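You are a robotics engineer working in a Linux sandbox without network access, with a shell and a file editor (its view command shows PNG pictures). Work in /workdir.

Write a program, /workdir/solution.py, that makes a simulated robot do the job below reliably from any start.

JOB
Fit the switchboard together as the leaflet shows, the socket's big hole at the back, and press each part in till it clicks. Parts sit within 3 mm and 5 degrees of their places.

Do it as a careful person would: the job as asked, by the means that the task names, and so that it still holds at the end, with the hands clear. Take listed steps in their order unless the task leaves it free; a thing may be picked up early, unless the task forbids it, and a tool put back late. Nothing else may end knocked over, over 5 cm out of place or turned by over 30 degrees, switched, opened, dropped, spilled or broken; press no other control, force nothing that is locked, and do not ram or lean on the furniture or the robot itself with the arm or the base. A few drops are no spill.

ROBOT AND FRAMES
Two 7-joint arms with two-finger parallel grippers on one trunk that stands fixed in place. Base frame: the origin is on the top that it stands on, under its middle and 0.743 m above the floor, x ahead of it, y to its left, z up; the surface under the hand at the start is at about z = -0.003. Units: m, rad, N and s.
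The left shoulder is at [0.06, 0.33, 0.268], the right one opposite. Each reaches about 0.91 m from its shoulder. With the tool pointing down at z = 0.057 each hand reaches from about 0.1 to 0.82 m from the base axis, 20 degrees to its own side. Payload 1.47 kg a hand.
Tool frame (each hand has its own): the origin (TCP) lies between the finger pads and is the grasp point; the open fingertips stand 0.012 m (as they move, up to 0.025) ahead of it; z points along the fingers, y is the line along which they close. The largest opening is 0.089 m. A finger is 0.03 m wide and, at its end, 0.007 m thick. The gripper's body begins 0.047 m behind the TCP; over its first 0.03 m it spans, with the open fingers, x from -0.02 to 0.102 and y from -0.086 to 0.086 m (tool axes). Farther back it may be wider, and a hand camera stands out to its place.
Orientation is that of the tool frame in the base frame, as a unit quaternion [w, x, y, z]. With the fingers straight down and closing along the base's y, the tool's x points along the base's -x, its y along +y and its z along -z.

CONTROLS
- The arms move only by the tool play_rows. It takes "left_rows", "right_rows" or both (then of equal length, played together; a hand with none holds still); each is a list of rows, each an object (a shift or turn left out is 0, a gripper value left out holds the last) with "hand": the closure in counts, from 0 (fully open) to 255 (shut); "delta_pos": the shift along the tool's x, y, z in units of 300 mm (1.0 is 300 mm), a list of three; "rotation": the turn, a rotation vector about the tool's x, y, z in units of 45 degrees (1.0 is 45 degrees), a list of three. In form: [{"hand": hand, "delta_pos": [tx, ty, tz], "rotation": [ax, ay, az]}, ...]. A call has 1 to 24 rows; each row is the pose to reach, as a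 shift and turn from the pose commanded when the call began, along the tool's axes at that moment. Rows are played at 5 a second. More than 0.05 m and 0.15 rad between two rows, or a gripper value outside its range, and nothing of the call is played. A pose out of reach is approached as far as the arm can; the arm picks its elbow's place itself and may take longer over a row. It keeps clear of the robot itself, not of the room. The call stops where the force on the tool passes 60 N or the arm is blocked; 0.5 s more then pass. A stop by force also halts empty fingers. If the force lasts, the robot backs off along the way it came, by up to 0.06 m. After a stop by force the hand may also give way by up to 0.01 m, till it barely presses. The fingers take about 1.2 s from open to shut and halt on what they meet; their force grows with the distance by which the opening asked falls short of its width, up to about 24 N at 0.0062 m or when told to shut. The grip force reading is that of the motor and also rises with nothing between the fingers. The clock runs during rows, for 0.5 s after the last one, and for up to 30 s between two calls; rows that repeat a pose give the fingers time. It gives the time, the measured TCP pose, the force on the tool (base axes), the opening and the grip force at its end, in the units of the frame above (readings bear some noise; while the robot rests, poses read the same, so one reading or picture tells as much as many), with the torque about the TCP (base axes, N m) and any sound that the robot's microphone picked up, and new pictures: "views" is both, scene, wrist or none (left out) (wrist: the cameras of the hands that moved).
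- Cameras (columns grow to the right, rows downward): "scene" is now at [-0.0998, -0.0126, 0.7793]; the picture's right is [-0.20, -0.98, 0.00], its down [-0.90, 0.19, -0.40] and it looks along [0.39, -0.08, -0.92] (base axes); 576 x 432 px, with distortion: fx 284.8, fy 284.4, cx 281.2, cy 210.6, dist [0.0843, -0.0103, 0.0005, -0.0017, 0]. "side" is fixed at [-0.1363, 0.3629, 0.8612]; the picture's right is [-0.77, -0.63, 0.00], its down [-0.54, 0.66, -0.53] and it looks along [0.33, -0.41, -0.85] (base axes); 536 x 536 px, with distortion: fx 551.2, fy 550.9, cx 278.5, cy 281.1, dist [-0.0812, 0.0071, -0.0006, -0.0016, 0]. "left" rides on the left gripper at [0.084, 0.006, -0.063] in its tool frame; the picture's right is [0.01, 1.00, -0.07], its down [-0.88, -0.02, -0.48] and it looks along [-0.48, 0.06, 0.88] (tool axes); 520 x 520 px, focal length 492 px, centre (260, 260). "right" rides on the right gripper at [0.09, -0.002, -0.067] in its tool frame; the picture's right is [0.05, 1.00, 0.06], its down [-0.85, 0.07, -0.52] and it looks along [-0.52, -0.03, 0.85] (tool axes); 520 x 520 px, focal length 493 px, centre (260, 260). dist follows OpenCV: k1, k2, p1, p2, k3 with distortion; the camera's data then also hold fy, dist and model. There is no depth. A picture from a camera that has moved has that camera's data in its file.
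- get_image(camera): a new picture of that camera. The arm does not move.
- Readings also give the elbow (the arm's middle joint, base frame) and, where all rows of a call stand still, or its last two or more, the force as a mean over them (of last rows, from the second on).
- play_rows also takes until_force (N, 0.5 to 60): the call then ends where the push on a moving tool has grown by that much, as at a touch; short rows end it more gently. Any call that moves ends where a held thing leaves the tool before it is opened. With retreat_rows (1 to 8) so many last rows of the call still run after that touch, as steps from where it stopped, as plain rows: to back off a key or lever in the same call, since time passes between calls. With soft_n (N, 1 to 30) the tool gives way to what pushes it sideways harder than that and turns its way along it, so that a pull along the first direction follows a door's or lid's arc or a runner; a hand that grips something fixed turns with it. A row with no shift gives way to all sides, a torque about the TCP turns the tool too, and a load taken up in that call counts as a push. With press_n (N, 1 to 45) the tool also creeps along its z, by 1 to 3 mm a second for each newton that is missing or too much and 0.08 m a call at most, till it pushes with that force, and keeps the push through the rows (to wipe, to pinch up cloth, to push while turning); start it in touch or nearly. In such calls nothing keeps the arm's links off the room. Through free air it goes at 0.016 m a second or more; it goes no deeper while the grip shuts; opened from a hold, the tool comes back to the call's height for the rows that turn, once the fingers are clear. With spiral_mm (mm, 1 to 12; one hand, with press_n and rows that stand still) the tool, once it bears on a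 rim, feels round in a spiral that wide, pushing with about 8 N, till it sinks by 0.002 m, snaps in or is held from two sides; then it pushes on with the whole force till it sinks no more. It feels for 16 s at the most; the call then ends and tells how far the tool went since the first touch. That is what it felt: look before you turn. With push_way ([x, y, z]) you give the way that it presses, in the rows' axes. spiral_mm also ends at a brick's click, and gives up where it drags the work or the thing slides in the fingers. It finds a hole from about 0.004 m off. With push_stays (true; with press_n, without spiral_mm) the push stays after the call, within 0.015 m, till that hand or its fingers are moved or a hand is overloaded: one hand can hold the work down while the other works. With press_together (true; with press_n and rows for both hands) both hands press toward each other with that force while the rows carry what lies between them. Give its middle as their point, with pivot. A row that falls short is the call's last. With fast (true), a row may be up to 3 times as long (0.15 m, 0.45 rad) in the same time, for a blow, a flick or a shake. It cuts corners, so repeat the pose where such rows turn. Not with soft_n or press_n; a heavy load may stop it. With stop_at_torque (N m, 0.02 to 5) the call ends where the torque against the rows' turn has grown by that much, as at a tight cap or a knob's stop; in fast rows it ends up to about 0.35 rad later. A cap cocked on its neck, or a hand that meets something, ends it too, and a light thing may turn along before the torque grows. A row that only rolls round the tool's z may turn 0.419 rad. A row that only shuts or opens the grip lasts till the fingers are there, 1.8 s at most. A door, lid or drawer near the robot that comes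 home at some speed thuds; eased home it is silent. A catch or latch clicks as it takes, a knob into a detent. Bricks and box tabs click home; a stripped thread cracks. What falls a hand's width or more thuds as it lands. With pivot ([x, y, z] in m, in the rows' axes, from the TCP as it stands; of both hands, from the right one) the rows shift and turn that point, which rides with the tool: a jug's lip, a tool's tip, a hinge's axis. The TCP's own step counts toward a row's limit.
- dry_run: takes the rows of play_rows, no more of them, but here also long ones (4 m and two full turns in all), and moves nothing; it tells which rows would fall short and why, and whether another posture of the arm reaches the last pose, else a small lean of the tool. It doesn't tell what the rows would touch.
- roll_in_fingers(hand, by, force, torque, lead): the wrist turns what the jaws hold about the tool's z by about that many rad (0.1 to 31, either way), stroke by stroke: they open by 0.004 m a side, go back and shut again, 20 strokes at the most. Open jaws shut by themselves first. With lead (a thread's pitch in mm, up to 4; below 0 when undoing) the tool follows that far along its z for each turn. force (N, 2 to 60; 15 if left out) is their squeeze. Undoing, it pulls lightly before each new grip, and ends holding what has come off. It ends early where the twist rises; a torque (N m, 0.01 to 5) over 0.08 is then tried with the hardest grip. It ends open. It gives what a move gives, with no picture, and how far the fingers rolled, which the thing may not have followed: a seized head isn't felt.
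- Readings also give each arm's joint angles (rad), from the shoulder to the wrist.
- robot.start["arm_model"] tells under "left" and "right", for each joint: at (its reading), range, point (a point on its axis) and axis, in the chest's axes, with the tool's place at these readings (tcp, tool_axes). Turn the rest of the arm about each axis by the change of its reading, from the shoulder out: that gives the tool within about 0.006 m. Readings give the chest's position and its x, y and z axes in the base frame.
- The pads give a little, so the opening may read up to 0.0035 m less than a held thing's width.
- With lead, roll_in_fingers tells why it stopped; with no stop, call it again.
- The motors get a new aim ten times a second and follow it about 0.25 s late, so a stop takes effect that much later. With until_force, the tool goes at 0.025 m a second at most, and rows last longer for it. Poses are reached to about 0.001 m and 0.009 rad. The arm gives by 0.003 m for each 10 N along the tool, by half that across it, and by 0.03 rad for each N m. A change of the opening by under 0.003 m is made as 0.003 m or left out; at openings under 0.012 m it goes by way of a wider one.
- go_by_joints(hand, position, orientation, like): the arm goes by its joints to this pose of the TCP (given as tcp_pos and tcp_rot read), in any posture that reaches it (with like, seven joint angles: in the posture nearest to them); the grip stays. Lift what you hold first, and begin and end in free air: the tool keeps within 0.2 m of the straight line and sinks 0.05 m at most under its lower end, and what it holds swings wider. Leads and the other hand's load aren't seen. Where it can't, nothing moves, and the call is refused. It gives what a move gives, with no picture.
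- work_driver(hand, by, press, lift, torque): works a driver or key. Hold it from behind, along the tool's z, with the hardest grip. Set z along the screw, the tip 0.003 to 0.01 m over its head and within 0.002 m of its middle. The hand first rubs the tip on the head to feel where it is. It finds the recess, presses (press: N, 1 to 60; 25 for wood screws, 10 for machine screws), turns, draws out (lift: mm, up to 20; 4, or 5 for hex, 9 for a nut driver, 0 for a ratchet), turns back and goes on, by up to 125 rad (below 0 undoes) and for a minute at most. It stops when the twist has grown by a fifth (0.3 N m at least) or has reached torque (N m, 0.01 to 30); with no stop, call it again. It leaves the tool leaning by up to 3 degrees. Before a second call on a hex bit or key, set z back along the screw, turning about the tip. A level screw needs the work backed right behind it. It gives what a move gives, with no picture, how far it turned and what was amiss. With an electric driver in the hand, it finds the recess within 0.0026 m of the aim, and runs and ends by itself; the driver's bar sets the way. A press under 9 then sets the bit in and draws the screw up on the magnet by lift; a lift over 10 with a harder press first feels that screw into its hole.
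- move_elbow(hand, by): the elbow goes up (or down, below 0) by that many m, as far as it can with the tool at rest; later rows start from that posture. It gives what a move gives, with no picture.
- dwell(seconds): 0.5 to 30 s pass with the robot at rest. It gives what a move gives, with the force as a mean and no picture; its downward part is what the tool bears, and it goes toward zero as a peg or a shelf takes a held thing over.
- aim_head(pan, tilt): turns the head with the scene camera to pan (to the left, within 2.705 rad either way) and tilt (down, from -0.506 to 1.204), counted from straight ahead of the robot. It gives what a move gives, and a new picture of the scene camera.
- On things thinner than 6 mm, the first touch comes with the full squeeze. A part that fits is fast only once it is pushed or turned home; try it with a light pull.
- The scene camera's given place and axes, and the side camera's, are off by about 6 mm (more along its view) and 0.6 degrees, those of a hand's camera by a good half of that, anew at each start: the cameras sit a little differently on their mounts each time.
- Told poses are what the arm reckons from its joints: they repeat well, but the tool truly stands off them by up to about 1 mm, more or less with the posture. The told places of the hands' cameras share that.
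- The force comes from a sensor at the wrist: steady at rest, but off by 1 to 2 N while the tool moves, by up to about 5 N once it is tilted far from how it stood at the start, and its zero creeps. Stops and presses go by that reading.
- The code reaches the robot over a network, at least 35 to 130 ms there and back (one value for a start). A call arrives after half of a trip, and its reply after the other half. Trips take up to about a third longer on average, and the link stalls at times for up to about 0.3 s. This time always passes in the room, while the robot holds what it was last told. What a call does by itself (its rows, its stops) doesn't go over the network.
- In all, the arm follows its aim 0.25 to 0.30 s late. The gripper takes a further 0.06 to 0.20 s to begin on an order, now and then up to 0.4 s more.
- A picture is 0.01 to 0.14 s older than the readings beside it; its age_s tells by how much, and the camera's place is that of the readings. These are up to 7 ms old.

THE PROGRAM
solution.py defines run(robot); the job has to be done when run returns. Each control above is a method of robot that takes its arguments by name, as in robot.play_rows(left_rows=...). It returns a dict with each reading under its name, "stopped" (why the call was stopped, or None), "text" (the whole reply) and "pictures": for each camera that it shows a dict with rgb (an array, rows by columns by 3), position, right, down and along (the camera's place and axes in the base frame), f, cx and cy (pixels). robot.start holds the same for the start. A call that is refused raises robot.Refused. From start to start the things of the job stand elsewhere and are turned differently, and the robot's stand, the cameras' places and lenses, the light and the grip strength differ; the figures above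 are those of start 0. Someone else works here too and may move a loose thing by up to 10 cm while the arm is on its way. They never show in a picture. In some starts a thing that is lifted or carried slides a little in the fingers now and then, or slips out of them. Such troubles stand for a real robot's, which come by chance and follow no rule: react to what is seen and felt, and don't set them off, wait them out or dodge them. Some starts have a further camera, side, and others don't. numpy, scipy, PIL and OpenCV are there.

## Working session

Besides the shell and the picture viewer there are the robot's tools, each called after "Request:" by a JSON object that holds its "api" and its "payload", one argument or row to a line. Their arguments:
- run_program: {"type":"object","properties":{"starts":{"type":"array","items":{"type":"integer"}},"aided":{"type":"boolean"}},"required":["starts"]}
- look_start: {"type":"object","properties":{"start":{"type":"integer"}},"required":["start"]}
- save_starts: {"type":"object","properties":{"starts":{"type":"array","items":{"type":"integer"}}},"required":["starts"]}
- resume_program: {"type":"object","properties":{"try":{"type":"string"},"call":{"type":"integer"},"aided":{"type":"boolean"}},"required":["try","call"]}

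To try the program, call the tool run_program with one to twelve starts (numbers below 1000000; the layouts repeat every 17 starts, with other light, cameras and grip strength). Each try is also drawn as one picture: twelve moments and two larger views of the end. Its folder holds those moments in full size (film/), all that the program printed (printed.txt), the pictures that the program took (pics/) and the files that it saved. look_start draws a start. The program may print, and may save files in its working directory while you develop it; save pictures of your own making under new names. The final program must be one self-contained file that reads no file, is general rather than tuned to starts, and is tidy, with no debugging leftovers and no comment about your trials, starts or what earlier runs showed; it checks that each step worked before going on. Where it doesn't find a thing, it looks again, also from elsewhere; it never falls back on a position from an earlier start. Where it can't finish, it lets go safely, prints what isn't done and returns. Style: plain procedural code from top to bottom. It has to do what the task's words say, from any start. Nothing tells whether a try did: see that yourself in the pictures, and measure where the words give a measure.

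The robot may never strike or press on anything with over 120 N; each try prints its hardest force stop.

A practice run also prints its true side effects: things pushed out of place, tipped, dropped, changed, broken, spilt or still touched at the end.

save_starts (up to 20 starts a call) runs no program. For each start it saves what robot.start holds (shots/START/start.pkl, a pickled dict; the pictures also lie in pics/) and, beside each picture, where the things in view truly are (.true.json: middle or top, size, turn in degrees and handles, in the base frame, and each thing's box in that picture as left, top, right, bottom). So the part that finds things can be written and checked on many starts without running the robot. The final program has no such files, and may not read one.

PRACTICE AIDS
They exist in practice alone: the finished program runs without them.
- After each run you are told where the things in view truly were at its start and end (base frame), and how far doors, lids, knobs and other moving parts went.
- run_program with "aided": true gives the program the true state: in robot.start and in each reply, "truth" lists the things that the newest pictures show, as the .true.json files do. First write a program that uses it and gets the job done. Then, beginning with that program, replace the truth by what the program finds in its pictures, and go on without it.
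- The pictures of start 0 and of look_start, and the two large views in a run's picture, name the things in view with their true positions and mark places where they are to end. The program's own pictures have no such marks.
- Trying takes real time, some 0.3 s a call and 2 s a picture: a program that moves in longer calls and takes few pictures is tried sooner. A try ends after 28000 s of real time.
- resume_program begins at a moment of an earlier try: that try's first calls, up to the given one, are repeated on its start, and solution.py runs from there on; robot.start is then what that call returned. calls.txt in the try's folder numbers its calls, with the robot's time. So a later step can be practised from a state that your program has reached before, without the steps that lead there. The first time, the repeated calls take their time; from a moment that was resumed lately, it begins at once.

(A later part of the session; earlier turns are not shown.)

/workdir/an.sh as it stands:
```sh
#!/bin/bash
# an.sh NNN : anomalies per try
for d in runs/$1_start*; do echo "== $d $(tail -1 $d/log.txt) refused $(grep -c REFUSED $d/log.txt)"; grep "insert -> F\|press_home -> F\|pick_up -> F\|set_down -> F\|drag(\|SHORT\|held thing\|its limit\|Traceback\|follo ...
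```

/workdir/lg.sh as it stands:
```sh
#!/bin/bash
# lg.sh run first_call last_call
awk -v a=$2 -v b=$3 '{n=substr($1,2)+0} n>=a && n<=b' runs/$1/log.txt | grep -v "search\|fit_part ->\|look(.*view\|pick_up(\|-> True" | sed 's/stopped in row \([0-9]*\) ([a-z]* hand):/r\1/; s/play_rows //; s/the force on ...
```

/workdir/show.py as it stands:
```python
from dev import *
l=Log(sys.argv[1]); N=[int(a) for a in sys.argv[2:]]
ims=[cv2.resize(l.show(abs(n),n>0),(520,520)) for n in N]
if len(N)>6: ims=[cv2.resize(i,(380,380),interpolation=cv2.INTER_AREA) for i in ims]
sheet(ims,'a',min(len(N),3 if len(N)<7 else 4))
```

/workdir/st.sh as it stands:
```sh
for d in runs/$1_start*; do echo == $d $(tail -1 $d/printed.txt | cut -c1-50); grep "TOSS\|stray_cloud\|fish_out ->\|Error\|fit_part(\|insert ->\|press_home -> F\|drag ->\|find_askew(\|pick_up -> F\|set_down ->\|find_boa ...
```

Request:
{"api": "run_program", "payload": {
  "starts": [105,109,110,111,112,113,114,115,116,117,118,135]
}}

```text
start 105: the program ran to its end; ended at 836 s after 428 calls; force stops 0; side effects: none; picture: runs/036_start105/film.png
truly, at the start (base frame, m): switchboard back middle [0.132, 0.152, 0.012], turned -90.0 degrees; socket module middle [0.24, -0.023, 0.011], turned -172.0 degrees; switch module middle [0.126, -0.097, 0.006], turned -107.0 degrees; switch module middle [0.248, -0.291, 0.006], turned -120.0 degrees; pilot light module middle [0.214, 0.139, 0.006], turned -147.0 degrees; dimmer module middle [0.203, -0.161, 0.007], turned 2.0 degrees; cover plate middle [0.355, -0.03, 0.0], turned -85.0 degrees; dimmer knob middle [0.05, -0.227, 0.003], turned -94.0 degrees; switchboard leaflet middle [0.514, -0.034, 0.139], turned -91.0 degrees; green ledger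 middle [0.355, 0.417, 0.021], turned -96.0 degrees
truly, at the end (base frame, m): switchboard back middle [0.124, 0.15, 0.012], turned -92.0 degrees; socket module middle [0.126, 0.198, 0.023], turned -92.0 degrees; switch module middle [0.125, 0.162, 0.024], turned -92.0 degrees; switch module middle [0.124, 0.138, 0.024], turned -92.0 degrees; pilot light module middle [0.123, 0.115, 0.023], turned -91.0 degrees; dimmer module middle [0.122, 0.091, 0.027], turned -92.0 degrees; cover plate middle [0.124, 0.151, 0.032], turned -92.0 degrees; dimmer knob middle [0.122, 0.091, 0.045], turned -162.0 degrees
Not fitted: cover (in place, but no click was heard)

start 109: the program ran to its end; ended at 747 s after 385 calls; force stops 0; side effects: none; picture: runs/036_start109/film.png
truly, at the start (base frame, m): switchboard back middle [0.216, 0.03, 0.014], turned -80.0 degrees; socket module middle [0.26, -0.148, 0.013], turned -141.0 degrees; switch module middle [0.089, -0.003, 0.009], turned -125.0 degrees; switch module middle [0.226, -0.229, 0.009], turned 104.0 degrees; pilot light module middle [0.093, 0.239, 0.009], turned 120.0 degrees; dimmer module middle [0.241, 0.281, 0.009], turned -105.0 degrees; cover plate middle [0.36, -0.055, 0.002], turned -88.0 degrees; dimmer knob middle [0.373, -0.283, 0.005], turned 144.0 degrees; switchboard leaflet middle [0.519, 0.02, 0.123], turned -93.0 degrees; green ledger middle [0.342, 0.473, 0.023], turned -129.0 degrees
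truly, at the end (base frame, m): switchboard back middle [0.212, 0.034, 0.014], turned -80.0 degrees; socket module middle [0.204, 0.083, 0.026], turned -79.0 degrees; switch module middle [0.214, 0.022, 0.027], turned -80.0 degrees; switch module middle [0.21, 0.046, 0.027], turned -80.0 degrees; pilot light module middle [0.218, -0.003, 0.027], turned -80.0 degrees; dimmer module middle [0.223, -0.027, 0.03], turned -80.0 degrees; cover plate middle [0.212, 0.034, 0.036], turned -80.0 degrees; dimmer knob middle [0.222, -0.027, 0.05], turned 25.0 degrees
The switchboard is fitted together.

start 110: the program ran to its end; ended at 1468 s after 759 calls; force stops 0; side effects: none; picture: runs/036_start110/film.png
truly, at the start (base frame, m): switchboard back middle [0.15, -0.031, 0.008], turned -105.0 degrees; socket module middle [0.031, -0.094, 0.007], turned 30.0 degrees; switch module middle [0.237, 0.111, 0.003], turned -93.0 degrees; switch module middle [0.116, -0.218, 0.003], turned -8.0 degrees; pilot light module middle [0.321, 0.204, 0.003], turned -94.0 degrees; dimmer module middle [0.15, 0.21, 0.003], turned -6.0 degrees; cover plate middle [0.329, -0.102, -0.004], turned -87.0 degrees; dimmer knob middle [0.185, -0.258, -0.001], turned 148.0 degrees; switchboard leaflet middle [0.493, -0.072, 0.121], turned -88.0 degrees; green ledger middle [0.342, 0.465, 0.065], turned 104.0 degrees; black ledger middle [0.303, -0.445, 0.065], turned 42.0 degrees
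truly, at the end (base frame, m): switchboard back middle [0.149, -0.026, 0.008], turned -105.0 degrees; socket module middle [0.162, 0.021, 0.019], turned -105.0 degrees; switch module middle [0.152, -0.014, 0.02], turned -105.0 degrees; switch module middle [0.145, -0.037, 0.021], turned -105.0 degrees; pilot light module middle [0.139, -0.061, 0.02], turned -105.0 degrees; dimmer module middle [0.133, -0.084, 0.024], turned -105.0 degrees; cover plate middle [0.271, -0.142, -0.004], turned -85.0 degrees; dimmer knob middle [0.185, -0.258, -0.001], turned 148.0 degrees
Not fitted: cover, knob

start 111: the program ran to its end; ended at 942 s after 441 calls; force stops 1, the hardest at 60 N; side effects: none; picture: runs/036_start111/film.png
truly, at the start (base frame, m): switchboard back middle [0.401, -0.335, 0.01], turned 98.0 degrees; socket module middle [0.141, -0.444, 0.009], turned 144.0 degrees; switch module middle [0.277, -0.377, 0.005], turned 19.0 degrees; switch module middle [0.423, -0.615, 0.005], turned -166.0 degrees; pilot light module middle [0.15, -0.129, 0.005], turned 33.0 degrees; dimmer module middle [0.4, -0.122, 0.005], turned 49.0 degrees; cover plate middle [0.498, -0.297, -0.002], turned -91.0 degrees; dimmer knob middle [0.379, -0.528, 0.001], turned 89.0 degrees; green ledger middle [0.484, 0.211, 0.102], turned -133.0 degrees; switchboard leaflet middle [0.663, -0.211, 0.126], turned -95.0 degrees; black ledger middle [0.577, -0.775, 0.102], turned -106.0 degrees
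truly, at the end (base frame, m): switchboard back middle [0.382, 0.028, 0.01], turned -56.0 degrees; socket module middle [0.354, 0.069, 0.022], turned -55.0 degrees; switch module middle [0.389, 0.017, 0.025], turned -56.0 degrees; switch module middle [0.375, 0.039, 0.023], turned -56.0 degrees; pilot light module middle [0.31, -0.442, 0.005], turned -91.0 degrees; dimmer module middle [0.437, -0.097, 0.005], turned 32.0 degrees; cover plate middle [0.498, -0.297, -0.002], turned -91.0 degrees; dimmer knob middle [0.379, -0.528, 0.001], turned 89.0 degrees
Not fitted: pilot light, dimmer, cover, knob

start 112: the program ran to its end; ended at 811 s after 419 calls; force stops 0; side effects: none; picture: runs/036_start112/film.png
truly, at the start (base frame, m): switchboard back middle [0.305, -0.083, 0.006], turned -146.0 degrees; socket module middle [0.176, -0.287, 0.005], turned -88.0 degrees; switch module middle [0.116, 0.06, 0.001], turned 89.0 degrees; switch module middle [0.34, -0.258, 0.001], turned -91.0 degrees; pilot light module middle [0.11, -0.07, 0.001], turned 22.0 degrees; dimmer module middle [0.35, 0.09, 0.002], turned -29.0 degrees; cover plate middle [0.434, -0.381, -0.005], turned -82.0 degrees; dimmer knob middle [0.152, -0.089, -0.002], turned 14.0 degrees; switchboard leaflet middle [0.589, -0.007, 0.121], turned -87.0 degrees; black ledger middle [0.472, -0.625, 0.061], turned 11.0 degrees
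truly, at the end (base frame, m): switchboard back middle [0.305, -0.084, 0.006], turned -146.0 degrees; socket module middle [0.343, -0.058, 0.017], turned -147.0 degrees; switch module middle [0.295, -0.09, 0.018], turned -147.0 degrees; switch module middle [0.314, -0.077, 0.018], turned -146.0 degrees; pilot light module middle [0.276, -0.103, 0.018], turned -147.0 degrees; dimmer module middle [0.257, -0.116, 0.021], turned -146.0 degrees; cover plate middle [0.305, -0.084, 0.026], turned -146.0 degrees; dimmer knob middle [0.257, -0.116, 0.039], turned 180.0 degrees
The switchboard is fitted together.

start 113: the program ran to its end; ended at 763 s after 384 calls; force stops 0; side effects: none; picture: runs/036_start113/film.png
truly, at the start (base frame, m): switchboard back middle [0.233, -0.19, 0.014], turned -75.0 degrees; socket module middle [0.216, -0.361, 0.013], turned 124.0 degrees; switch module middle [0.376, 0.202, 0.009], turned -158.0 degrees; switch module middle [0.351, -0.181, 0.009], turned -12.0 degrees; pilot light module middle [0.227, 0.016, 0.009], turned 142.0 degrees; dimmer module middle [0.442, 0.176, 0.009], turned 61.0 degrees; cover plate middle [0.377, -0.004, 0.002], turned 88.0 degrees; dimmer knob middle [0.275, -0.325, 0.005], turned 134.0 degrees; switchboard leaflet middle [0.549, -0.196, 0.133], turned -101.0 degrees; green ledger middle [0.435, 0.421, 0.021], turned -41.0 degrees; black ledger middle [0.32, -0.615, 0.021], turned -98.0 degrees
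truly, at the end (base frame, m): switchboard back middle [0.233, -0.19, 0.014], turned -75.0 degrees; socket module middle [0.22, -0.143, 0.025], turned -75.0 degrees; switch module middle [0.236, -0.202, 0.026], turned -75.0 degrees; switch module middle [0.229, -0.178, 0.026], turned -75.0 degrees; pilot light module middle [0.242, -0.225, 0.026], turned -75.0 degrees; dimmer module middle [0.248, -0.249, 0.03], turned -75.0 degrees; cover plate middle [0.233, -0.19, 0.035], turned -75.0 degrees; dimmer knob middle [0.248, -0.249, 0.049], turned -57.0 degrees
The switchboard is fitted together.

start 114: the program ran to its end; ended at 642 s after 326 calls; force stops 0; side effects: none; picture: runs/036_start114/film.png
truly, at the start (base frame, m): switchboard back middle [0.191, -0.018, 0.011], turned -95.0 degrees; socket module middle [0.328, -0.213, 0.01], turned 144.0 degrees; switch module middle [0.22, 0.145, 0.006], turned 55.0 degrees; switch module middle [0.194, -0.176, 0.006], turned 118.0 degrees; pilot light module middle [0.323, 0.154, 0.006], turned 6.0 degrees; dimmer module middle [0.083, 0.188, 0.007], turned 127.0 degrees; cover plate middle [0.334, -0.009, 0.0], turned 82.0 degrees; dimmer knob middle [0.131, 0.056, 0.003], turned -90.0 degrees; switchboard leaflet middle [0.512, -0.034, 0.123], turned -96.0 degrees; green ledger middle [0.413, 0.465, 0.066], turned -112.0 degrees
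truly, at the end (base frame, m): switchboard back middle [0.191, -0.019, 0.011], turned -95.0 degrees; socket module middle [0.195, 0.028, 0.023], turned -95.0 degrees; switch module middle [0.19, -0.031, 0.023], turned -95.0 degrees; switch module middle [0.192, -0.007, 0.023], turned -94.0 degrees; pilot light module middle [0.189, -0.054, 0.023], turned -95.0 degrees; dimmer module middle [0.187, -0.078, 0.027], turned -95.0 degrees; cover plate middle [0.191, -0.019, 0.032], turned 85.0 degrees; dimmer knob middle [0.187, -0.078, 0.045], turned -5.0 degrees
The switchboard is fitted together.

start 115: the program ran to its end; ended at 703 s after 352 calls; force stops 0; side effects: none; picture: runs/036_start115/film.png
truly, at the start (base frame, m): switchboard back middle [0.337, 0.533, 0.013], turned 58.0 degrees; socket module middle [0.475, 0.481, 0.012], turned 126.0 degrees; switch module middle [0.207, 0.283, 0.008], turned -32.0 degrees; switch module middle [0.495, 0.616, 0.008], turned 76.0 degrees; pilot light module middle [0.473, 0.385, 0.008], turned 153.0 degrees; dimmer module middle [0.375, 0.405, 0.009], turned 111.0 degrees; cover plate middle [0.26, 0.574, 0.002], turned 50.0 degrees; dimmer knob middle [0.507, 0.775, 0.005], turned 126.0 degrees; switchboard leaflet middle [0.136, 0.682, 0.128], turned 55.0 degrees
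truly, at the end (base frame, m): switchboard back middle [0.336, 0.533, 0.013], turned 58.0 degrees; socket module middle [0.312, 0.496, 0.023], turned 58.0 degrees; switch module middle [0.33, 0.524, 0.024], turned 58.0 degrees; switch module middle [0.341, 0.543, 0.024], turned 58.0 degrees; pilot light module middle [0.353, 0.561, 0.024], turned 58.0 degrees; dimmer module middle [0.365, 0.579, 0.027], turned 58.0 degrees; cover plate middle [0.336, 0.533, 0.032], turned -122.0 degrees; dimmer knob middle [0.365, 0.579, 0.044], turned 153.0 degrees
The switchboard is fitted together.

start 116: the program ran to its end; ended at 792 s after 390 calls; force stops 0; side effects: none; picture: runs/036_start116/film.png
truly, at the start (base frame, m): switchboard back middle [0.162, -0.071, 0.012], turned -79.0 degrees; socket module middle [0.273, -0.283, 0.011], turned -115.0 degrees; switch module middle [0.308, -0.1, 0.007], turned 140.0 degrees; switch module middle [0.281, -0.166, 0.007], turned -78.0 degrees; pilot light module middle [0.187, 0.086, 0.007], turned -9.0 degrees; dimmer module middle [0.237, 0.286, 0.008], turned 134.0 degrees; cover plate middle [0.326, 0.04, 0.001], turned -90.0 degrees; dimmer knob middle [0.174, -0.202, 0.004], turned -95.0 degrees; switchboard leaflet middle [0.508, 0.023, 0.137], turned -90.0 degrees; black ledger middle [0.379, -0.473, 0.075], turned 77.0 degrees
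truly, at the end (base frame, m): switchboard back middle [0.161, -0.073, 0.012], turned -82.0 degrees; socket module middle [0.154, -0.03, 0.022], turned -82.0 degrees; switch module middle [0.159, -0.062, 0.023], turned -82.0 degrees; switch module middle [0.162, -0.084, 0.023], turned -82.0 degrees; pilot light module middle [0.165, -0.105, 0.023], turned -82.0 degrees; dimmer module middle [0.168, -0.127, 0.026], turned -82.0 degrees; cover plate middle [0.161, -0.073, 0.031], turned -82.0 degrees; dimmer knob middle [0.168, -0.127, 0.043], turned -62.0 degrees
The switchboard is fitted together.

start 117: the program ran to its end; ended at 710 s after 364 calls; force stops 2, the hardest at 60 N; side effects: none; picture: runs/036_start117/film.png
truly, at the start (base frame, m): switchboard back middle [0.294, -0.071, 0.011], turned -24.0 degrees; socket module middle [0.276, -0.216, 0.01], turned 111.0 degrees; switch module middle [0.253, 0.112, 0.006], turned 5.0 degrees; switch module middle [0.459, -0.276, 0.006], turned -174.0 degrees; pilot light module middle [0.344, 0.062, 0.006], turned -102.0 degrees; dimmer module middle [0.468, 0.103, 0.006], turned 38.0 degrees; cover plate middle [0.468, -0.089, 0.0], turned -113.0 degrees; dimmer knob middle [0.364, -0.321, 0.002], turned 19.0 degrees; switchboard leaflet middle [0.65, -0.084, 0.127], turned -84.0 degrees; green ledger middle [0.432, 0.409, 0.02], turned -79.0 degrees; black ledger middle [0.467, -0.596, 0.102], turned -32.0 degrees
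truly, at the end (base frame, m): switchboard back middle [0.292, -0.076, 0.011], turned -25.0 degrees; socket module middle [0.251, -0.057, 0.021], turned -25.0 degrees; switch module middle [0.302, -0.081, 0.022], turned -25.0 degrees; switch module middle [0.281, -0.072, 0.022], turned -25.0 degrees; pilot light module middle [0.322, -0.091, 0.022], turned -25.0 degrees; dimmer module middle [0.343, -0.101, 0.025], turned -25.0 degrees; cover plate middle [0.292, -0.076, 0.031], turned -25.0 degrees; dimmer knob middle [0.343, -0.101, 0.043], turned -53.0 degrees
The switchboard is fitted together.

start 118: the program ran to its end; ended at 752 s after 361 calls; force stops 0; side effects: none; picture: runs/036_start118/film.png
truly, at the start (base frame, m): switchboard back middle [0.19, 0.095, 0.006], turned -93.0 degrees; socket module middle [0.069, 0.079, 0.005], turned 114.0 degrees; switch module middle [0.082, -0.076, 0.001], turned -135.0 degrees; switch module middle [0.157, -0.149, 0.001], turned 111.0 degrees; pilot light module middle [0.242, 0.325, 0.001], turned 152.0 degrees; dimmer module middle [0.166, 0.253, 0.002], turned 178.0 degrees; cover plate middle [0.281, 0.045, -0.005], turned -87.0 degrees; dimmer knob middle [0.344, -0.104, -0.002], turned -151.0 degrees; switchboard leaflet middle [0.525, 0.091, 0.114], turned -88.0 degrees; green ledger middle [0.369, 0.595, 0.015], turned -128.0 degrees
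truly, at the end (base frame, m): switchboard back middle [0.188, 0.095, 0.006], turned -94.0 degrees; socket module middle [0.191, 0.14, 0.017], turned -94.0 degrees; switch module middle [0.186, 0.083, 0.018], turned -94.0 degrees; switch module middle [0.188, 0.106, 0.018], turned -94.0 degrees; pilot light module middle [0.185, 0.061, 0.018], turned -94.0 degrees; dimmer module middle [0.183, 0.038, 0.021], turned -94.0 degrees; cover plate middle [0.188, 0.095, 0.026], turned -94.0 degrees; dimmer knob middle [0.183, 0.038, 0.039], turned 59.0 degrees
The switchboard is fitted together.

start 135: the program ran to its end; ended at 690 s after 338 calls; force stops 0; side effects: none; picture: runs/036_start135/film.png
truly, at the start (base frame, m): switchboard back middle [0.19, 0.095, 0.006], turned -93.0 degrees; socket module middle [0.069, 0.079, 0.005], turned 114.0 degrees; switch module middle [0.082, -0.076, 0.001], turned -135.0 degrees; switch module middle [0.157, -0.149, 0.001], turned 111.0 degrees; pilot light module middle [0.242, 0.325, 0.001], turned 152.0 degrees; dimmer module middle [0.166, 0.253, 0.002], turned 178.0 degrees; cover plate middle [0.281, 0.045, -0.005], turned -87.0 degrees; dimmer knob middle [0.344, -0.104, -0.002], turned -151.0 degrees; switchboard leaflet middle [0.525, 0.091, 0.114], turned -88.0 degrees; green ledger middle [0.369, 0.595, 0.015], turned -128.0 degrees
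truly, at the end (base frame, m): switchboard back middle [0.184, 0.098, 0.006], turned -93.0 degrees; socket module middle [0.186, 0.143, 0.017], turned -93.0 degrees; switch module middle [0.183, 0.086, 0.018], turned -93.0 degrees; switch module middle [0.184, 0.109, 0.018], turned -93.0 degrees; pilot light module middle [0.182, 0.064, 0.018], turned -92.0 degrees; dimmer module middle [0.181, 0.041, 0.021], turned -93.0 degrees; cover plate middle [0.184, 0.098, 0.026], turned -93.0 degrees; dimmer knob middle [0.181, 0.041, 0.039], turned 103.0 degrees
The switchboard is fitted together.
```

```bash
cd /workdir && ./st.sh 036 1200 | grep -A1 "start105\|start110\|start111"; ./an.sh 036 130 30 | grep -A1 "start111"
```

```text
== runs/036_start105 Not fitted: cover (in place, but no click was hear
47 #(socket);65 insert:T;78 #(switch);98 set_down:T;119 insert:T;132 #(switch);153 insert:T;166 #(pilot light);191 set_down:T;216 insert:T;229 #(dimmer);254 insert:T;267 #(cover);286 insert:F;305 insert:F;330 insert:T;334 press_home:F;384 #(knob);409 insert:T;
--
== runs/036_start110 Not fitted: cover, knob
53 #(socket);82 insert:T;95 #(switch);112 pick_up:F;149 set_down:T;174 insert:T;188 #(switch);200 pick_up:F;225 pick_up:F;249 pick_up:F;286 set_down:T;312 insert:T;325 #(pilot light);345 set_down:T;370 insert:T;383 #(dimmer);404 set_down:T;431 insert:T;444 #(cover);457 fish_out:T;470 fish_out:T;483 fish_out:T;496 fish_out:T;509 fish_out:T;522 fish_out:T;535 fish_out:T;548 fish_out:T;561 fish_out:T;574 fish_out:T;587 fish_out:T;600 fish_out:T;613 fish_out:T;626 fish_out:T;639 fish_out:T;652 fish_out:T;665 fish_out:T;678 fish_out:T;691 fish_out:T;704 fish_out:T;717 fish_out:T;730 fish_out:T;743 fish_out:T;756 fish_out:T;
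--
== runs/036_start111 Not fitted: pilot light, dimmer, cover, knob
56 #(socket);84 insert:T;100 #(switch);122 insert:T;136 #(switch);166 insert:T;180 #(pilot light);185 pick_up:F;208 set_down:F;237 insert:T;250 press_home:F;274 find_askew(pilot light);289 askew 5 0.88 [ 0.389 -0.269 0.006] tilt 1;297 pick_up:F;318 find_askew(pilot light);333 askew 5 0.87 [ 0.383 -0.258 0.006] tilt 0;341 pick_up:F;362 find_askew(pilot light);377 askew 5 0.88 [ 0.384 -0.245 0.039] tilt 89;391 set_down:F;397 set_down:F;403 set_down:F;409 set_down:F;415 set_down:F;421 set_down:F;429 set_down:T;439 find_board:None;
== runs/036_start111 [441 942] real 1295 cpu 349 refused 2
[96 248] !  {}  3 (right hand): the held thing left [0.4066, -0.3859, 0.0833] [0.1, 0.1, -0.4] 0.0161 ;[176 387] !  {}  11 (right hand): the held thing lef [0.3946, -0.3159, 0.0655] [-0.7, 0.8, 2.0] 0.0156 ;[176 387] bear 0 [ 0.1 2.1 -0. ] F [1. 1. 2.] gap 15.6 the held thing left the tool; the commanded pose is now;[185 401] work_at F;[185 401] pick_up F;[207 449] ! go_by_joints {} stopped (left hand): the held thing left the tool; [0.2352, -0.1354, 0.0849] [2.1, 0.8, -0.7] 0.0308 ;[208 451] set_down F;[248 525] bear 35 [ 4.7 2.4 -8.3] F [3. 0. 0.] gap 16.3 the force on the tool passed its limit at 60 N;[250 528] press_home F;[297 610] pick_up F;[341 706] pick_up F;[391 793] set_down F;[397 799] set_down F;[403 805] set_down F;[409 811] set_down F;[415 817] set_down F;[421 824] set_down F;
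```

```bash
cd /workdir && ./lg.sh 036_start111 162 395 140 | grep -v "find_board\|look_in_seat(\|adopt pil:None\|track.*\(cover\|knob\)"
```

```text
[163 361] ! {'uf': 5} r15 F [0.3968, -0.3073, 0.0601] [0.7, 1.4, 0.4] 0.0428 
[163 361] lower(right, [ 0.3965 -0.3072 0.0468]) -> 0.0133
[164 364] ! {'uf': 20} r14 F [0.3961, -0.3068, 0.0557] [0.6, 0.7, 1.3] 0.0428 
[164 364] lower(right, [ 0.3965 -0.3072 0.0468], 20, 0.0010) -> 0.0089
[164 364] feel_in(right, [ 0.3965 -0.3072 0.0468], switch) -> 0.0089
[166 367] press_home(switch, 2)
[170 371] track v28 board 3 m0.90 mm [-0.8 0.2 0.2] deg [0. 0. 0.1] 
[170 371] track v28 switch 1 m0.85 mm [ 0.2 -0.8 -0.4] deg [-4.9 -2.1 -0.5] 
[170 371] height_in_seat(view28, switch) -> 0.0084
[173 378] ! {'uf': 5} r10 F [0.3975, -0.3157, 0.0734] [0.5, 0.9, 0.2] 0.0161 
[173 378] lower(right, [ 0.3967 -0.3157 0.0625], 5, 0.0020) -> 0.0109
[174 381] bear 16 [0.7 1.6 6.5] F [ 1. -3. 10.] gap 16.1 
[175 384] ! {} snap [0.3914, -0.3161, 0.0648] [2.9, 2.0, 20.6] 0.0108 
[175 384] bear 26 [ 0.3 5.3 -0.7] F [ 2. -3. 21.] gap 10.8 * 
[176 387] ! {} r11 the held thing lef [0.3946, -0.3159, 0.0655] [-0.7, 0.8, 2.0] 0.0156 
[176 387] bear 0 [ 0.1 2.1 -0. ] F [1. 1. 2.] gap 15.6 the held thing left the tool; the commanded pose is now
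[180 392] track v29 board 3 m0.90 mm [-0.3 0.4 0.1] deg [0. 0. 0.] 
[180 392] track v29 switch 1 m0.92 mm [-0.4 0.3 0.1] deg [-0.3 1.1 0. ] 
[180 392] height_in_seat(view29, switch) -> 0.0001
[180 392] fit_part(pilot light)
[184 398] adopt pil:[ 0.15 -0.129]/0.81/82
[184 398] next_move(pilot light, [ 0.3938 -0.2965 0.0065]) -> move(right n1 w43 lean -28/55 to [ 0.394 -0.296])
[185 401] travel(right, [-2.469 0.683 -2.224 2.949 -2.765 -0.375 0.63 ]) -> False
[185 401] work_at(right, [-2.469 0.683 -2.224 2.949 -2.765 -0.375 0.63 ], 0.0627) -> False
[185 401] pick_up -> False
[189 413] track v31 board 4 m0.94 mm [-0. -0. -0.] deg [0. 0. 0.] 
[192 419] adopt pil:[ 0.15 -0.129]/0.78/82
[192 419] next_move(pilot light, [ 0.3937 -0.2968 0.0063]) -> move(left n2 w43 lean 0/0 to [ 0.29 -0.16])
[201 438] track v33 pilot light 1 m0.84 mm [ 0.5 -0.5 -0.5] deg [-0. -0. -0.1] 
[203 443] lower(left, [ 0.1405 -0.1346 0.0218]) -> 0.0003
[205 446] set_down(left, [ 0.29 -0.16 0.0028])
[207 449] ! go_by_joints {} stopped (left hand): the held thing left the tool; [0.2352, -0.1354, 0.0849] [2.1, 0.8, -0.7] 0.0308 
[208 451] carry_over(left, [1], False) -> None
[208 451] set_down -> False
[214 459] track v34 board 4 m0.85 mm [0. 0. 0.1] deg [0. 0. 0.] 
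[220 468] adopt pil:[ 0.167 -0.066]/0.79/82
[220 468] next_move(pilot light, [ 0.3939 -0.2968 0.0067]) -> move(left n1 w43 lean -28/55 to [ 0.394 -0.297])
[224 476] track v37 pilot light 1 m0.84 mm [ 0.4 -0.3 -0.2] deg [ 0. 0. -0.3] 
[226 480] lower(left, [ 0.1655 -0.0848 0.0257]) -> -0.0004
[228 484] insert(left, [ 0.3939 -0.2968 0.0067])
[232 489] track v38 pilot light 1 m0.81 mm [-1.3 0.1 1.6] deg [0.1 0.5 0. ] 
[232 489] track v38 board 4 m0.86 mm [-0.2 0.3 -0.3] deg [0. 0. 0.6] 
[234 496] ! {'uf': 5} r17 F [0.3914, -0.2785, 0.0596] [0.0, 0.7, 1.3] 0.0428 
[234 496] lower(left, [ 0.3911 -0.2783 0.0473]) -> 0.0123
[235 499] lower(left, [ 0.3911 -0.2783 0.0473], 20, 0.0010) -> 0.0100
[235 499] feel_in(left, [ 0.3911 -0.2783 0.0473], pilot light) -> 0.0100
[237 503] press_home(pilot light, 3)
[242 509] track v39 board 4 m0.80 mm [-0.4 -0.5 -0.1] deg [ 0. 0. -0.6] 
[242 509] track v39 pilot light 1 m0.59 mm [-0.8 2.7 -9.3] deg [-3.5 -8.9 0.1] 
[242 509] height_in_seat(view39, pilot light) -> 0.0010
[245 516] ! {'uf': 5} r7 F [0.3925, -0.2914, 0.0727] [0.2, -0.1, 0.0] 0.0161 
[245 516] lower(left, [ 0.3925 -0.2911 0.062 ], 5, 0.0020) -> 0.0107
[246 520] bear 16 [0.6 0. 7.3] F [-0. 0. 16.] gap 16.1 
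[247 522] bear 26 [0.5 0.2 7.2] F [-2. 0. 25.] gap 16.8 
[248 525] ! {} r9 F [0.3895, -0.2867, 0.0567] [-0.7, 2.7, 0.5] 0.0163 
[248 525] bear 35 [ 4.7 2.4 -8.3] F [3. 0. 0.] gap 16.3 Fl passed its limit at 60 N
[249 526] bear 0 [-1.1 -0.9 -6.9] F [3. 0. 1.] gap 16.1 
[250 528] push_in(left, [ 0.3925 -0.2911 0.065 ], 3) -> False
[250 528] press_home -> False
[254 533] track v40 board 4 m0.83 mm [ 0. -0. -0.1] deg [0. 0. 0.] 
[254 533] look_in_seat -> None
[274 566] find_askew(pilot light)
[289 585] stray_cloud 5 0.88 [ 0.389 -0.269 0.006] tilt 1
[289 585] next_move(pilot light, [ 0.3923 -0.2931 0.0058]) -> move(right n1 w43 lean 1/0 to [ 0.392 -0.293])
[293 602] track v51 pilot light 1 m0.78 mm [ 0.4 0.3 -1.3] deg [ 0.3 1.1 -0. ] 
[295 607] lower(right, [ 0.3879 -0.2617 0.0413]) -> -0.0003
[297 610] pick_up -> False
[303 618] track v52 board 4 m0.90 mm [-0. -0. -0.] deg [0. 0. 0.] 
[303 618] look_in_seat -> None
[315 637] track v56 dimmer 1 m0.91 mm [-0.4 0.4 0. ] deg [0. 0. 0.2] 
[318 641] find_askew(pilot light)
[333 664] stray_cloud 5 0.87 [ 0.383 -0.258 0.006] tilt 0
[333 664] next_move(pilot light, [ 0.3865 -0.2822 0.0057]) -> move(right n1 w43 lean 0/0 to [ 0.387 -0.282])
[337 698] track v63 pilot light 1 m0.80 mm [ 0.3 -0. -0.9] deg [0.3 2. 0. ] 
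[339 703] lower(right, [ 0.3817 -0.2506 0.0416]) -> 0.0005
[341 706] pick_up -> False
[347 713] track v64 board 4 m0.89 mm [-0. -0. 0.1] deg [0. 0. 0.] 
[347 713] look_in_seat -> None
[362 733] track v69 dimmer 1 m0.92 mm [-0.2 -0.2 0. ] deg [-0. -0. -0.] 
[362 733] find_askew(pilot light)
[377 755] stray_cloud 5 0.88 [ 0.384 -0.245 0.039] tilt 89
[377 755] next_move(pilot light, [ 0.3871 -0.2709 0.0062]) -> move(right n2 w43 lean -7/0 to [ 0.29 -0.16])
[381 772] track v75 pilot light 1 m0.84 mm [ 0.4 -0.1 -0.2] deg [ 0. -0. -0.1] 
[383 777] lower(right, [ 0.3896 -0.2749 0.0543]) -> 0.0001
[385 784] set_down(right, [ 0.29 -0.16 0.0028])
[388 789] track v76 pilot light 1 m0.63 mm [ 1.2 -1.1 -2.2] deg [ 0.1 -3.9 -0.4] 
[390 792] ! {'uf': 4} r5 F [0.2778, -0.1386, 0.0578] [0.2, 0.7, -5.6] 0.0437 
[390 792] lower(right, [ 0.2774 -0.1374 0.0222], 4) -> 0.0356
[391 793] set_down -> False
[391 793] set_down(right, [ 0.29 -0.16 0.0028], [ 0.29 -0.16 0.0028], [ 0.29 -0.16 0.0028])
[394 795] track v77 pilot light 1 m0.64 mm [ 0.1 -0.1 -3.8] deg [ 0.1 -7. 0.2] 
```

```bash
cd /workdir && export OMP_NUM_THREADS=1 && python show.py 036_start111 29 38 39 40 51 52 63 64 75 76
```

```text
(no output)
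```

View /workdir/v/a.png

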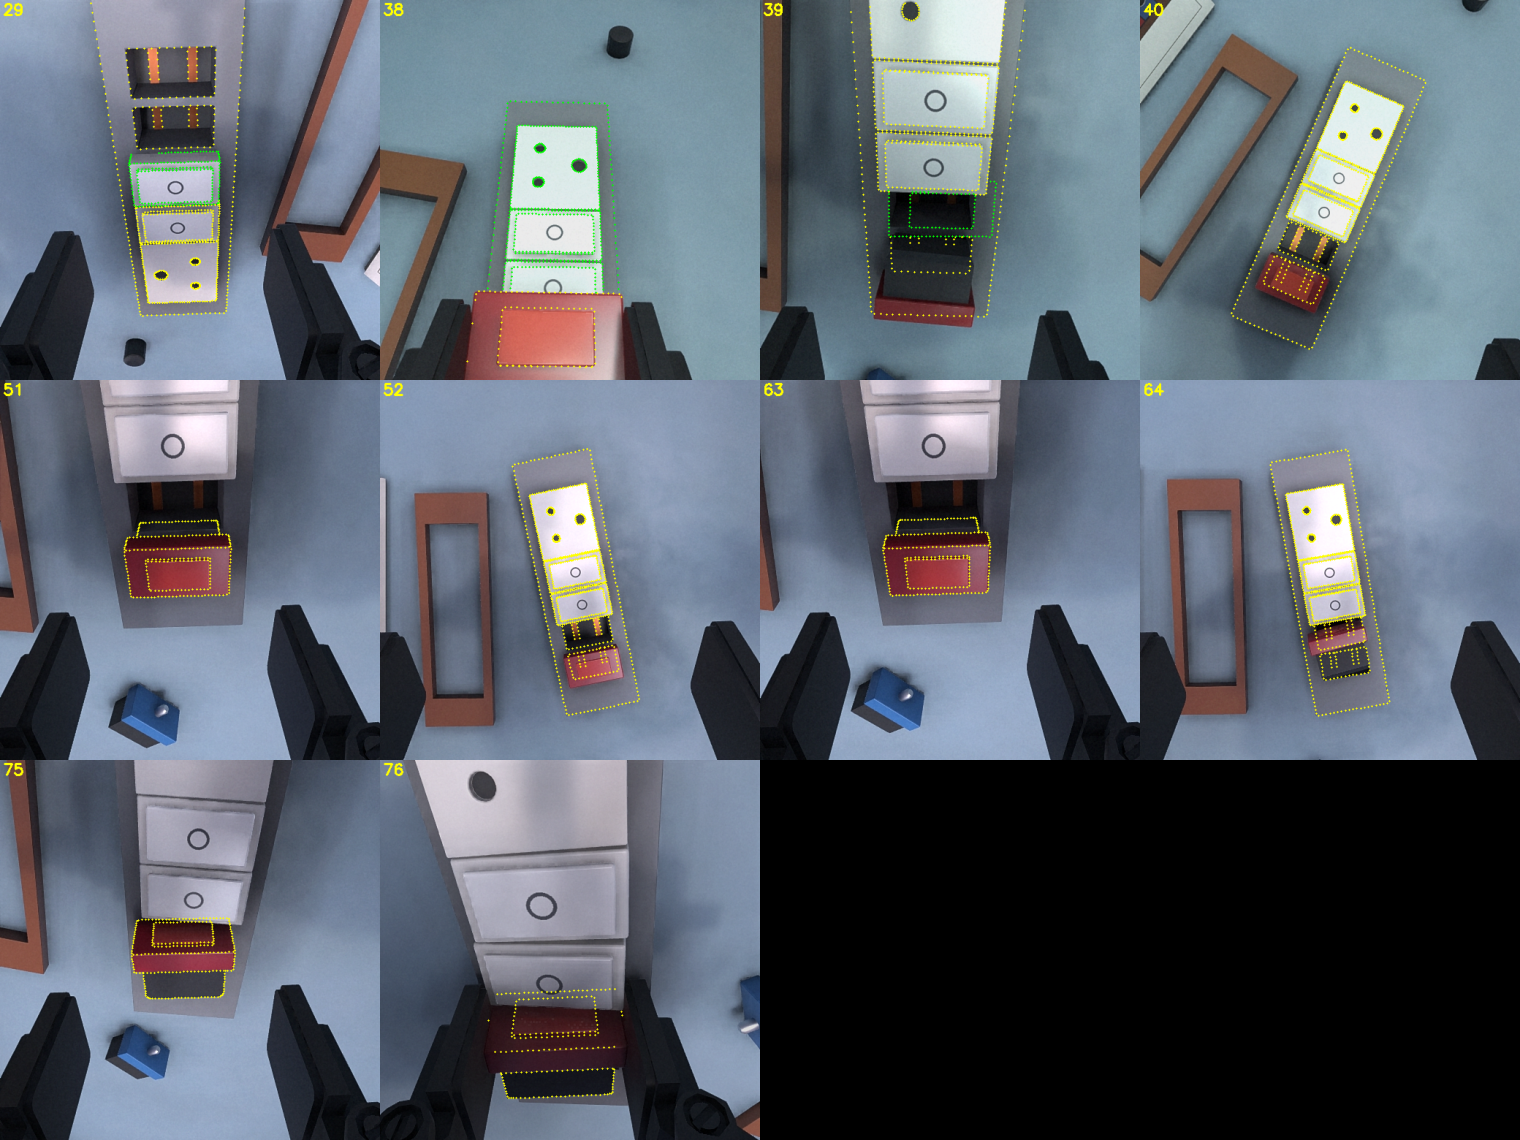

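```bash
cd /workdir && ./lg.sh 036_start110 444 472 150 | grep -v "track.*\(board\|knob\|dimmer\)"; ./lg.sh 036_start105 278 384 130 | grep -v "find_board\|look_in_seat(\|adopt.*None\|track.*knob"; cat src/k_plan.py
```

```text
[444 878] height_in_seat(view70, dimmer) -> 0
[444 878] fit_part(cover)
[448 885] adopt cov:[ 0.328 -0.102]/0.77/0
[448 885] next_move(cover, [ 0.1484 -0.0254 0.025 ]) -> None
[448 885] fish_out(cover)
[451 894] lower(left, [ 0.3281 -0.1022 0.016 ]) -> -0.0001
[455 902] ! {'uf': 5} r19 F [0.2705, -0.1409, 0.0168] [-0.1, -0.5, -0.3] 0.0578 
[455 902] lower(left, [ 0.2708 -0.14 -0.0082]) -> 0.0250
[461 909] adopt cov:[ 0.27 -0.14]/0.74/0
[461 909] next_move(cover, [ 0.1484 -0.0254 0.025 ]) -> None
[461 909] fish_out(cover)
[464 917] lower(left, [ 0.2702 -0.1395 0.0162]) -> 0.0004
[468 926] ! {'uf': 5} r18 F [0.2701, -0.1395, 0.0161] [-0.2, -0.4, 0.5] 0.0578 
[468 926] lower(left, [ 0.2702 -0.1397 -0.0082]) -> 0.0243
[280 544] track v44 cover 1 m0.84 mm [ 2.2 0.4 -0.3] deg [0. 0. 0.] 
[282 550] lower(right, [ 0.354 -0.0302 0.0186]) -> -0.0009
[284 553] insert(right, [0.1311 0.1516 0.0276])
[285 554] ! go_by_joints {} stopped (right hand): the held thing left the tool [0.227, 0.1011, 0.0891] [-4.4, 0.9, 0.8] 0.0439 
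[286 556] carry_over(right, [1], True) -> None
[286 556] insert -> False
[292 563] track v45 board 6 m0.88 mm [-0. 0. 0.] deg [ 0. 0. -0.] 
[295 570] adopt cov:[0.28 0.056]/0.80/0
[295 570] next_move(cover, [0.1312 0.1505 0.0278]) -> move(right n1 w56 lean 0/0 to [0.131 0.151])
[299 574] track v47 cover 1 m0.85 mm [ 0.6 0.1 -0.2] deg [ 0. 0. -0.1] 
[301 580] lower(right, [0.2801 0.0551 0.0186]) -> -0.0002
[303 583] insert(right, [0.1312 0.1505 0.0278])
[304 584] ! go_by_joints {} stopped (right hand): the held thing left the tool [0.1505, 0.1423, 0.0964] [-2.6, 0.5, 0.1] 0.0439 
[305 585] carry_over(right, [1], True) -> None
[305 585] insert -> False
[311 593] track v48 board 6 m0.83 mm [ 0. -0. 0.] deg [ 0. 0. -0.] 
[311 593] look_in_seat -> None
[314 600] adopt cov:[0.232 0.142]/0.87/0
[314 600] next_move(cover, [0.1311 0.1505 0.0279]) -> move(right n1 w56 lean 0/0 to [0.131 0.15 ])
[318 605] track v50 cover 1 m0.86 mm [-0.1 0. -0.2] deg [ 0. 0. -0.] 
[320 610] lower(right, [0.232 0.1417 0.0186]) -> 0.0002
[322 613] insert(right, [0.1311 0.1505 0.0279])
[325 616] track v51 cover 1 m0.88 mm [ 0.2 -0.3 0.3] deg [-0.1 -0.1 -0.2] 
[325 616] track v51 board 6 m0.74 mm [-0. 0.3 0.1] deg [ 0. 0. -0.1] 
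[327 622] ! {'uf': 5} r13 F [0.1315, 0.1508, 0.0603] [-0.2, -0.2, -0.8] 0.0565 
[327 622] lower(right, [0.1313 0.1507 0.0517]) -> 0.0086
[328 633] ! {'press_n': 9, 'spiral_mm': 3} [0.1231, 0.1494, 0.0501] [3.0, -1.3, 5.8] 0.0565 
[328 633] feel_in(right, [0.1313 0.1507 0.0517], cover) -> -0.0016
[330 637] press_home(cover, 5)
[334 640] track v52 board 6 m0.83 mm [-7.7 -0.9 0.1] deg [ 0. 0. -1.3] 
[334 640] follow_board(view52) -> False
[334 640] height_in_seat(view52, cover) -> None
[334 640] press_home -> False
[338 646] track v53 board 6 m0.79 mm [ 0. -0. -0.] deg [0. 0. 0.] 
[338 646] look_in_seat -> None
[338 646] press_home(cover, 5)
[342 654] track v54 board 6 m0.82 mm [0. 0.6 0.1] deg [ 0. 0. -0.1] 
[342 654] track v54 cover 1 m0.90 mm [-0.5 -0.1 -0.2] deg [-0.6 -0.7 0. ] 
[342 654] height_in_seat(view54, cover) -> 0
[345 662] ! {'uf': 5} r8 F [0.1234, 0.1502, 0.0602] [-0.3, -0.6, 0.5] 0.0457 
[345 662] lower(right, [0.1234 0.1501 0.057 ], 5, 0.0020) -> 0.0032
[346 665] bear 16 [0.3 0.2 0.1] F [-2. -1. 13.] gap 46.4 
[347 668] bear 26 [ 0.3 -0.7 -0.1] F [-0. -0. 26.] gap 44.3 
[348 670] bear 35 [0.6 0.1 0.9] F [ 3. -1. 38.] gap 40.7 
[349 672] bear 43 [ 0.3 -0.7 -1.9] F [-1. -1. 36.] gap 51.5 
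[350 675] bear 50 [ 0.7 -0.6 -4.4] F [-2. -2. 45.] gap 59.0 
[351 676] bear 52 [ 0.7 -0.8 -4.1] F [-1. -3. 52.] gap 58.0 
[352 682] ! {} r23 the held thing lef [0.1244, 0.151, 0.0595] [-0.6, -1.6, 2.9] 0.0493 
[352 682] bear 0 [-0.9 1. -0.5] F [ 2. -1. 3.] gap 49.3 the held thing left the tool; the commanded pose is now
[356 686] track v55 board 6 m0.80 mm [ 0.2 -0.3 0. ] deg [0. 0. 0.] 
[356 686] track v55 cover 1 m0.91 mm [-0.4 1.2 -0. ] deg [-0.4 0.1 -0.2] 
[356 686] height_in_seat(view55, cover) -> 0
[359 694] ! {'uf': 5} r8 F [0.1238, 0.1496, 0.0603] [0.0, -0.5, 0.8] 0.0461 
[359 694] lower(right, [0.1236 0.1499 0.0571], 5, 0.0020) -> 0.0032
[360 696] bear 16 [ 0.5 -0.1 0. ] F [-0. -0. 14.] gap 46.8 
[361 698] bear 26 [ 0.5 -1. 0.3] F [ 1. -2. 27.] gap 43.6 
[362 700] bear 35 [ 0.6 -0.6 0.1] F [ 1. -3. 33.] gap 44.3 
[363 703] bear 43 [ 0.7 -0.8 -0.7] F [ 2. -4. 43.] gap 47.2 
[364 705] bear 50 [ 0.7 -0.8 -2.4] F [ 1. -5. 47.] gap 53.6 
[365 707] bear 52 [ 0.6 -0.4 -1.3] F [ 3. -6. 55.] gap 50.0 
[366 712] ! {} r20 the held thing lef [0.1227, 0.1498, 0.0608] [-2.3, -1.3, 1.5] 0.0432 
[366 712] bear 0 [ 0.1 -0.9 0.7] F [ 1. -2. 2.] gap 43.2 the held thing left the tool; the commanded pose is now
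[370 716] track v56 board 6 m0.82 mm [ 0.2 0.3 -0.1] deg [0. 0. 0.1] 
[370 716] track v56 cover 1 m0.92 mm [-0.1 -0. -0.1] deg [-0.1 -0.1 -0. ] 
[370 716] height_in_seat(view56, cover) -> 0
[373 724] ! {'uf': 5} r8 F [0.1251, 0.15, 0.0601] [0.0, -0.6, 0.5] 0.0461 
[373 724] lower(right, [0.1238 0.1502 0.057 ], 5, 0.0020) -> 0.0031
[374 727] bear 16 [ 0.2 1.2 -0.4] F [-1. 2. 14.] gap 47.5 
[375 730] bear 26 [ 0.7 1.7 -0.3] F [-0. 5. 25.] gap 46.1 
[376 732] bear 35 [ 0.7 0.3 -0.8] F [ 1. 5. 34.] gap 49.0 
[377 734] bear 43 [ 0.8 -0.3 -1.1] F [ 1. 5. 42.] gap 50.0 
[378 735] bear 50 [ 0.8 -0.6 -1.3] F [ 3. 3. 51.] gap 50.8 
[379 736] bear 52 [ 0.8 -0.8 -1.4] F [ 4. 2. 53.] gap 50.8 
[380 741] ! {} r15 the held thing lef [0.123, 0.1504, 0.0616] [0.1, -4.2, 7.5] 0.0374 
[380 741] bear 0 [-0.2 -0.8 1.6] F [4. 0. 8.] gap 37.4 the held thing left the tool; the commanded pose is now
[384 747] track v57 board 6 m0.77 mm [-0.3 -0.1 0.1] deg [ 0. 0. -0.1] 
[384 747] track v57 cover 1 m0.91 mm [-0. -1.2 -0.1] deg [ 0.4 -0.1 -0. ] 
[384 747] height_in_seat(view57, cover) -> 0
[384 747] fit_part(knob)
# ---------------------------------------------------------------- choosing grips

LEAN_STEP = np.radians(82.75 / 6)
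LEAN_LIMITS = (-0.52, 1.0)
HOVER = 0.05

# Let go at one of these tilts, from so many mm up, a part falls onto its side or its foot.
TIPPINGS = {"cover": [], "knob": [(-2.05 * Y, 3), (-0.49 * Y, 3)]} | dict.fromkeys(CAPS, [(-1.93 * Y, 0)])

# The ways to pinch a part: the turn of the closing line from its y, then in mm its width there and
# the bounds for the fingertips' corners: across, lowest and highest.
NARROW_PINCHES = [(0, 40, 9, 12, 30), (np.pi / 2, 22.7, 17.5, 12, 30)]
PINCHES = {"socket": [(0, 40, 20.5, 14, 28), (np.pi / 2, 46.4, 17.5, 14, 28)],
           "switch": NARROW_PINCHES, "pilot light": NARROW_PINCHES, "dimmer": NARROW_PINCHES,
           "cover": [(0, 56, 90, 1.8, 7.2)], "knob": [(0, 18, 30, 2, 13)]}


def grips_for(kind):
    """Tool poses in the part's frame, from all round each closing line, with a roomy and a tight opening."""
    grips, scale = [], world["scale"]
    angles = [0] if kind == "cover" else np.arange(14) * LEAN_STEP
    shifts = [0, 0.035] if kind == "cover" else [0]
    for (turn, *sizes), side, angle, shift in itertools.product(PINCHES[kind], (0, np.pi), angles, shifts):
        width, across, lowest, highest = np.array(sizes) * MM * scale
        sine, cosine = abs(np.sin(angle)), np.cos(angle)
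        tip = [shift + max(FINGER_HALF_WIDTH * abs(cosine) - across, -0.02 * sine), 0,
               lowest + FINGER_HALF_WIDTH * sine if cosine > -0.4 else highest - FINGER_HALF_WIDTH * sine]
        if kind == "knob" and angle > 1:
            tip = (lowest + highest) / 2 * Z - 1.5 * MM * np.array([sine, 0, cosine])
        plane = frame(turn=(turn + side) * Z)
        for hand, yaw, (play, cost) in itertools.product(HANDS, (0, np.pi), ((0.02, 0), (0.009, 1))):
            tips = plane @ frame(tip, angle * Y) @ tool_down((0, 0, 0), yaw)
            grips.append({"hand": hand, "tool": tips @ frame(-tip_reach(width) * Z), "width": width,
                          "opening": width + play, "toward": plane[:3, 0],
                          "corners": carry(tips, [FINGER_HALF_WIDTH * X, -FINGER_HALF_WIDTH * X]),
                          "cost": cost + 30 * shift + 0.5 * (cosine < -0.4)})
    return grips


def lean_cost(part, pose, grip, seated):
    """How awkward a grip is on the part in this pose, obstacles aside."""
    tool = pose @ grip["tool"]
    lean = np.arctan2(tool[2, 0], -tool[2, 2])
    if abs(tool[2, 1]) > 0.1 or not LEAN_LIMITS[0] < lean < LEAN_LIMITS[1]:
        return np.inf
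    if carry(pose, grip["corners"])[:, 2].min() < world["table"] + MM:
        return np.inf
    if seated and PINCHES[part["kind"]] is NARROW_PINCHES:
        if pose[:3, :3] @ grip["toward"] @ world["board"]["pose"][:3, 0] < 0.5:
            return np.inf
    return 1 + grip["cost"] + (1.5 if seated else 0.4) * lean ** 2


def working_poses(tool, upright=True):
    """The pose from which the tool comes, straight above or partly back along the fingers, and the pose itself."""
    return [shifted(tool, HOVER * (Z if upright else 0.5 * (Z - tool[:3, 2]))), tool]


def free_spots(part, seat):
    """Roomy places on the table for setting a part down, each with its cost."""
    grid = np.array(list(itertools.product(np.arange(0.05, 0.6, 0.02), np.arange(-0.8, 0.8, 0.02), [0.02], [0])))
    grid[:, 2] += world["table"]
    overhang = max(part_box(part)[1][0] - 0.04, 0)
    from_parts = box_gaps(grid[:, None], part_boxes([part])) - overhang
    from_rest = np.minimum(room_gaps(grid[:, None]), box_gaps(grid[:, None], STAND_BOXES) - 0.04) - overhang
    detour = sum(np.linalg.norm(grid[:, :2] - pose[:2, 3], axis=1) for pose in (part["pose"], seat))
    costs = np.where((from_parts > 0.05) & (from_rest > 0.06),
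                     detour + 8 * (0.14 - from_rest).clip(0, None) + 10 * (0.08 - from_parts).clip(0, None), np.inf)
    spots = []
    while len(spots) < 7 and costs.min() < np.inf:
        spots.append((grid[costs.argmin(), :2], costs.min()))
        costs[np.linalg.norm(grid[:, :2] - spots[-1][0], axis=1) < 0.09] = np.inf
    return spots


def next_move(part, seat):
    """The first move of the best chain of pick-ups and set-downs that ends at the seat, or None.

    Places and grips are the nodes of a graph; an edge is weighed exactly once a best chain uses it."""
    kind, grips = part["kind"], grips_for(part["kind"])
    tilts = [(tilt, 0, 0) for tilt in RESTS[kind]] + [(tilt, rise, 2) for tilt, rise in TIPPINGS[kind]]
    starts = [(pose, 0) for pose in alike(kind, part["pose"])]
    stages = [(shifted(resting(kind, spot, yaw, tilt), rise * MM * Z), cost / 2 + extra)
              for spot, cost in free_spots(part, seat) for yaw in COMPASS for tilt, rise, extra in tilts]
    goals = [(pose, 0) for pose in alike(kind, seat)]
    if is_toppled_socket(part):
        goals = [(pose, cost) for pose, cost in stages if pose[2, 2] > 0.9]
    places, ends = starts + goals + stages, range(len(starts), len(starts + goals))
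    seated = [apart(pose, seat)[0] < 0.03 for pose, _ in places]
    known = np.array([[cost + lean_cost(part, pose, grip, seated[p]) for grip in grips]
                      for p, (pose, cost) in enumerate(places)])
    costs, postures = known + 0.6, {}
    while goals:
        rows, columns = np.nonzero(costs < np.inf)
        graph = csr_matrix((costs[rows, columns], (rows, columns + len(places))), (sum(costs.shape),) * 2)
        lengths, before, _ = dijkstra(graph, False, ends, True, min_only=True)
        chain = [lengths[:len(starts)].argmin()]
        if lengths[chain[0]] == np.inf:
            break
        while chain[-1] not in ends:
            chain.append(before[chain[-1]])
        edges = [(min(pair), max(pair) - len(places)) for pair in zip(chain, chain[1:])]
        fresh = [edge for edge in edges if edge not in postures]
        if not fresh:
            return {"grip": grips[edges[0][1]], "from": places[chain[0]][0], "to": places[chain[2]][0],
                    "seats": seated[chain[2]], "posture": postures[edges[0]]}
        p, g = min(fresh)
        cost, postures[p, g] = reach(grips[g]["hand"], working_poses(places[p][0] @ grips[g]["tool"], seated[p]),
                                     grips[g]["opening"], [part] + assembly() * int(seated[p]))
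        costs[p, g] = known[p, g] + cost
    return None


def assembly():
    return [world["board"]] + [part for part in world["parts"] if part.get("fitted")]


def seat_of(part):
    return world["board"]["pose"] @ frame(part["seat"] * MM * world["scale"])
```

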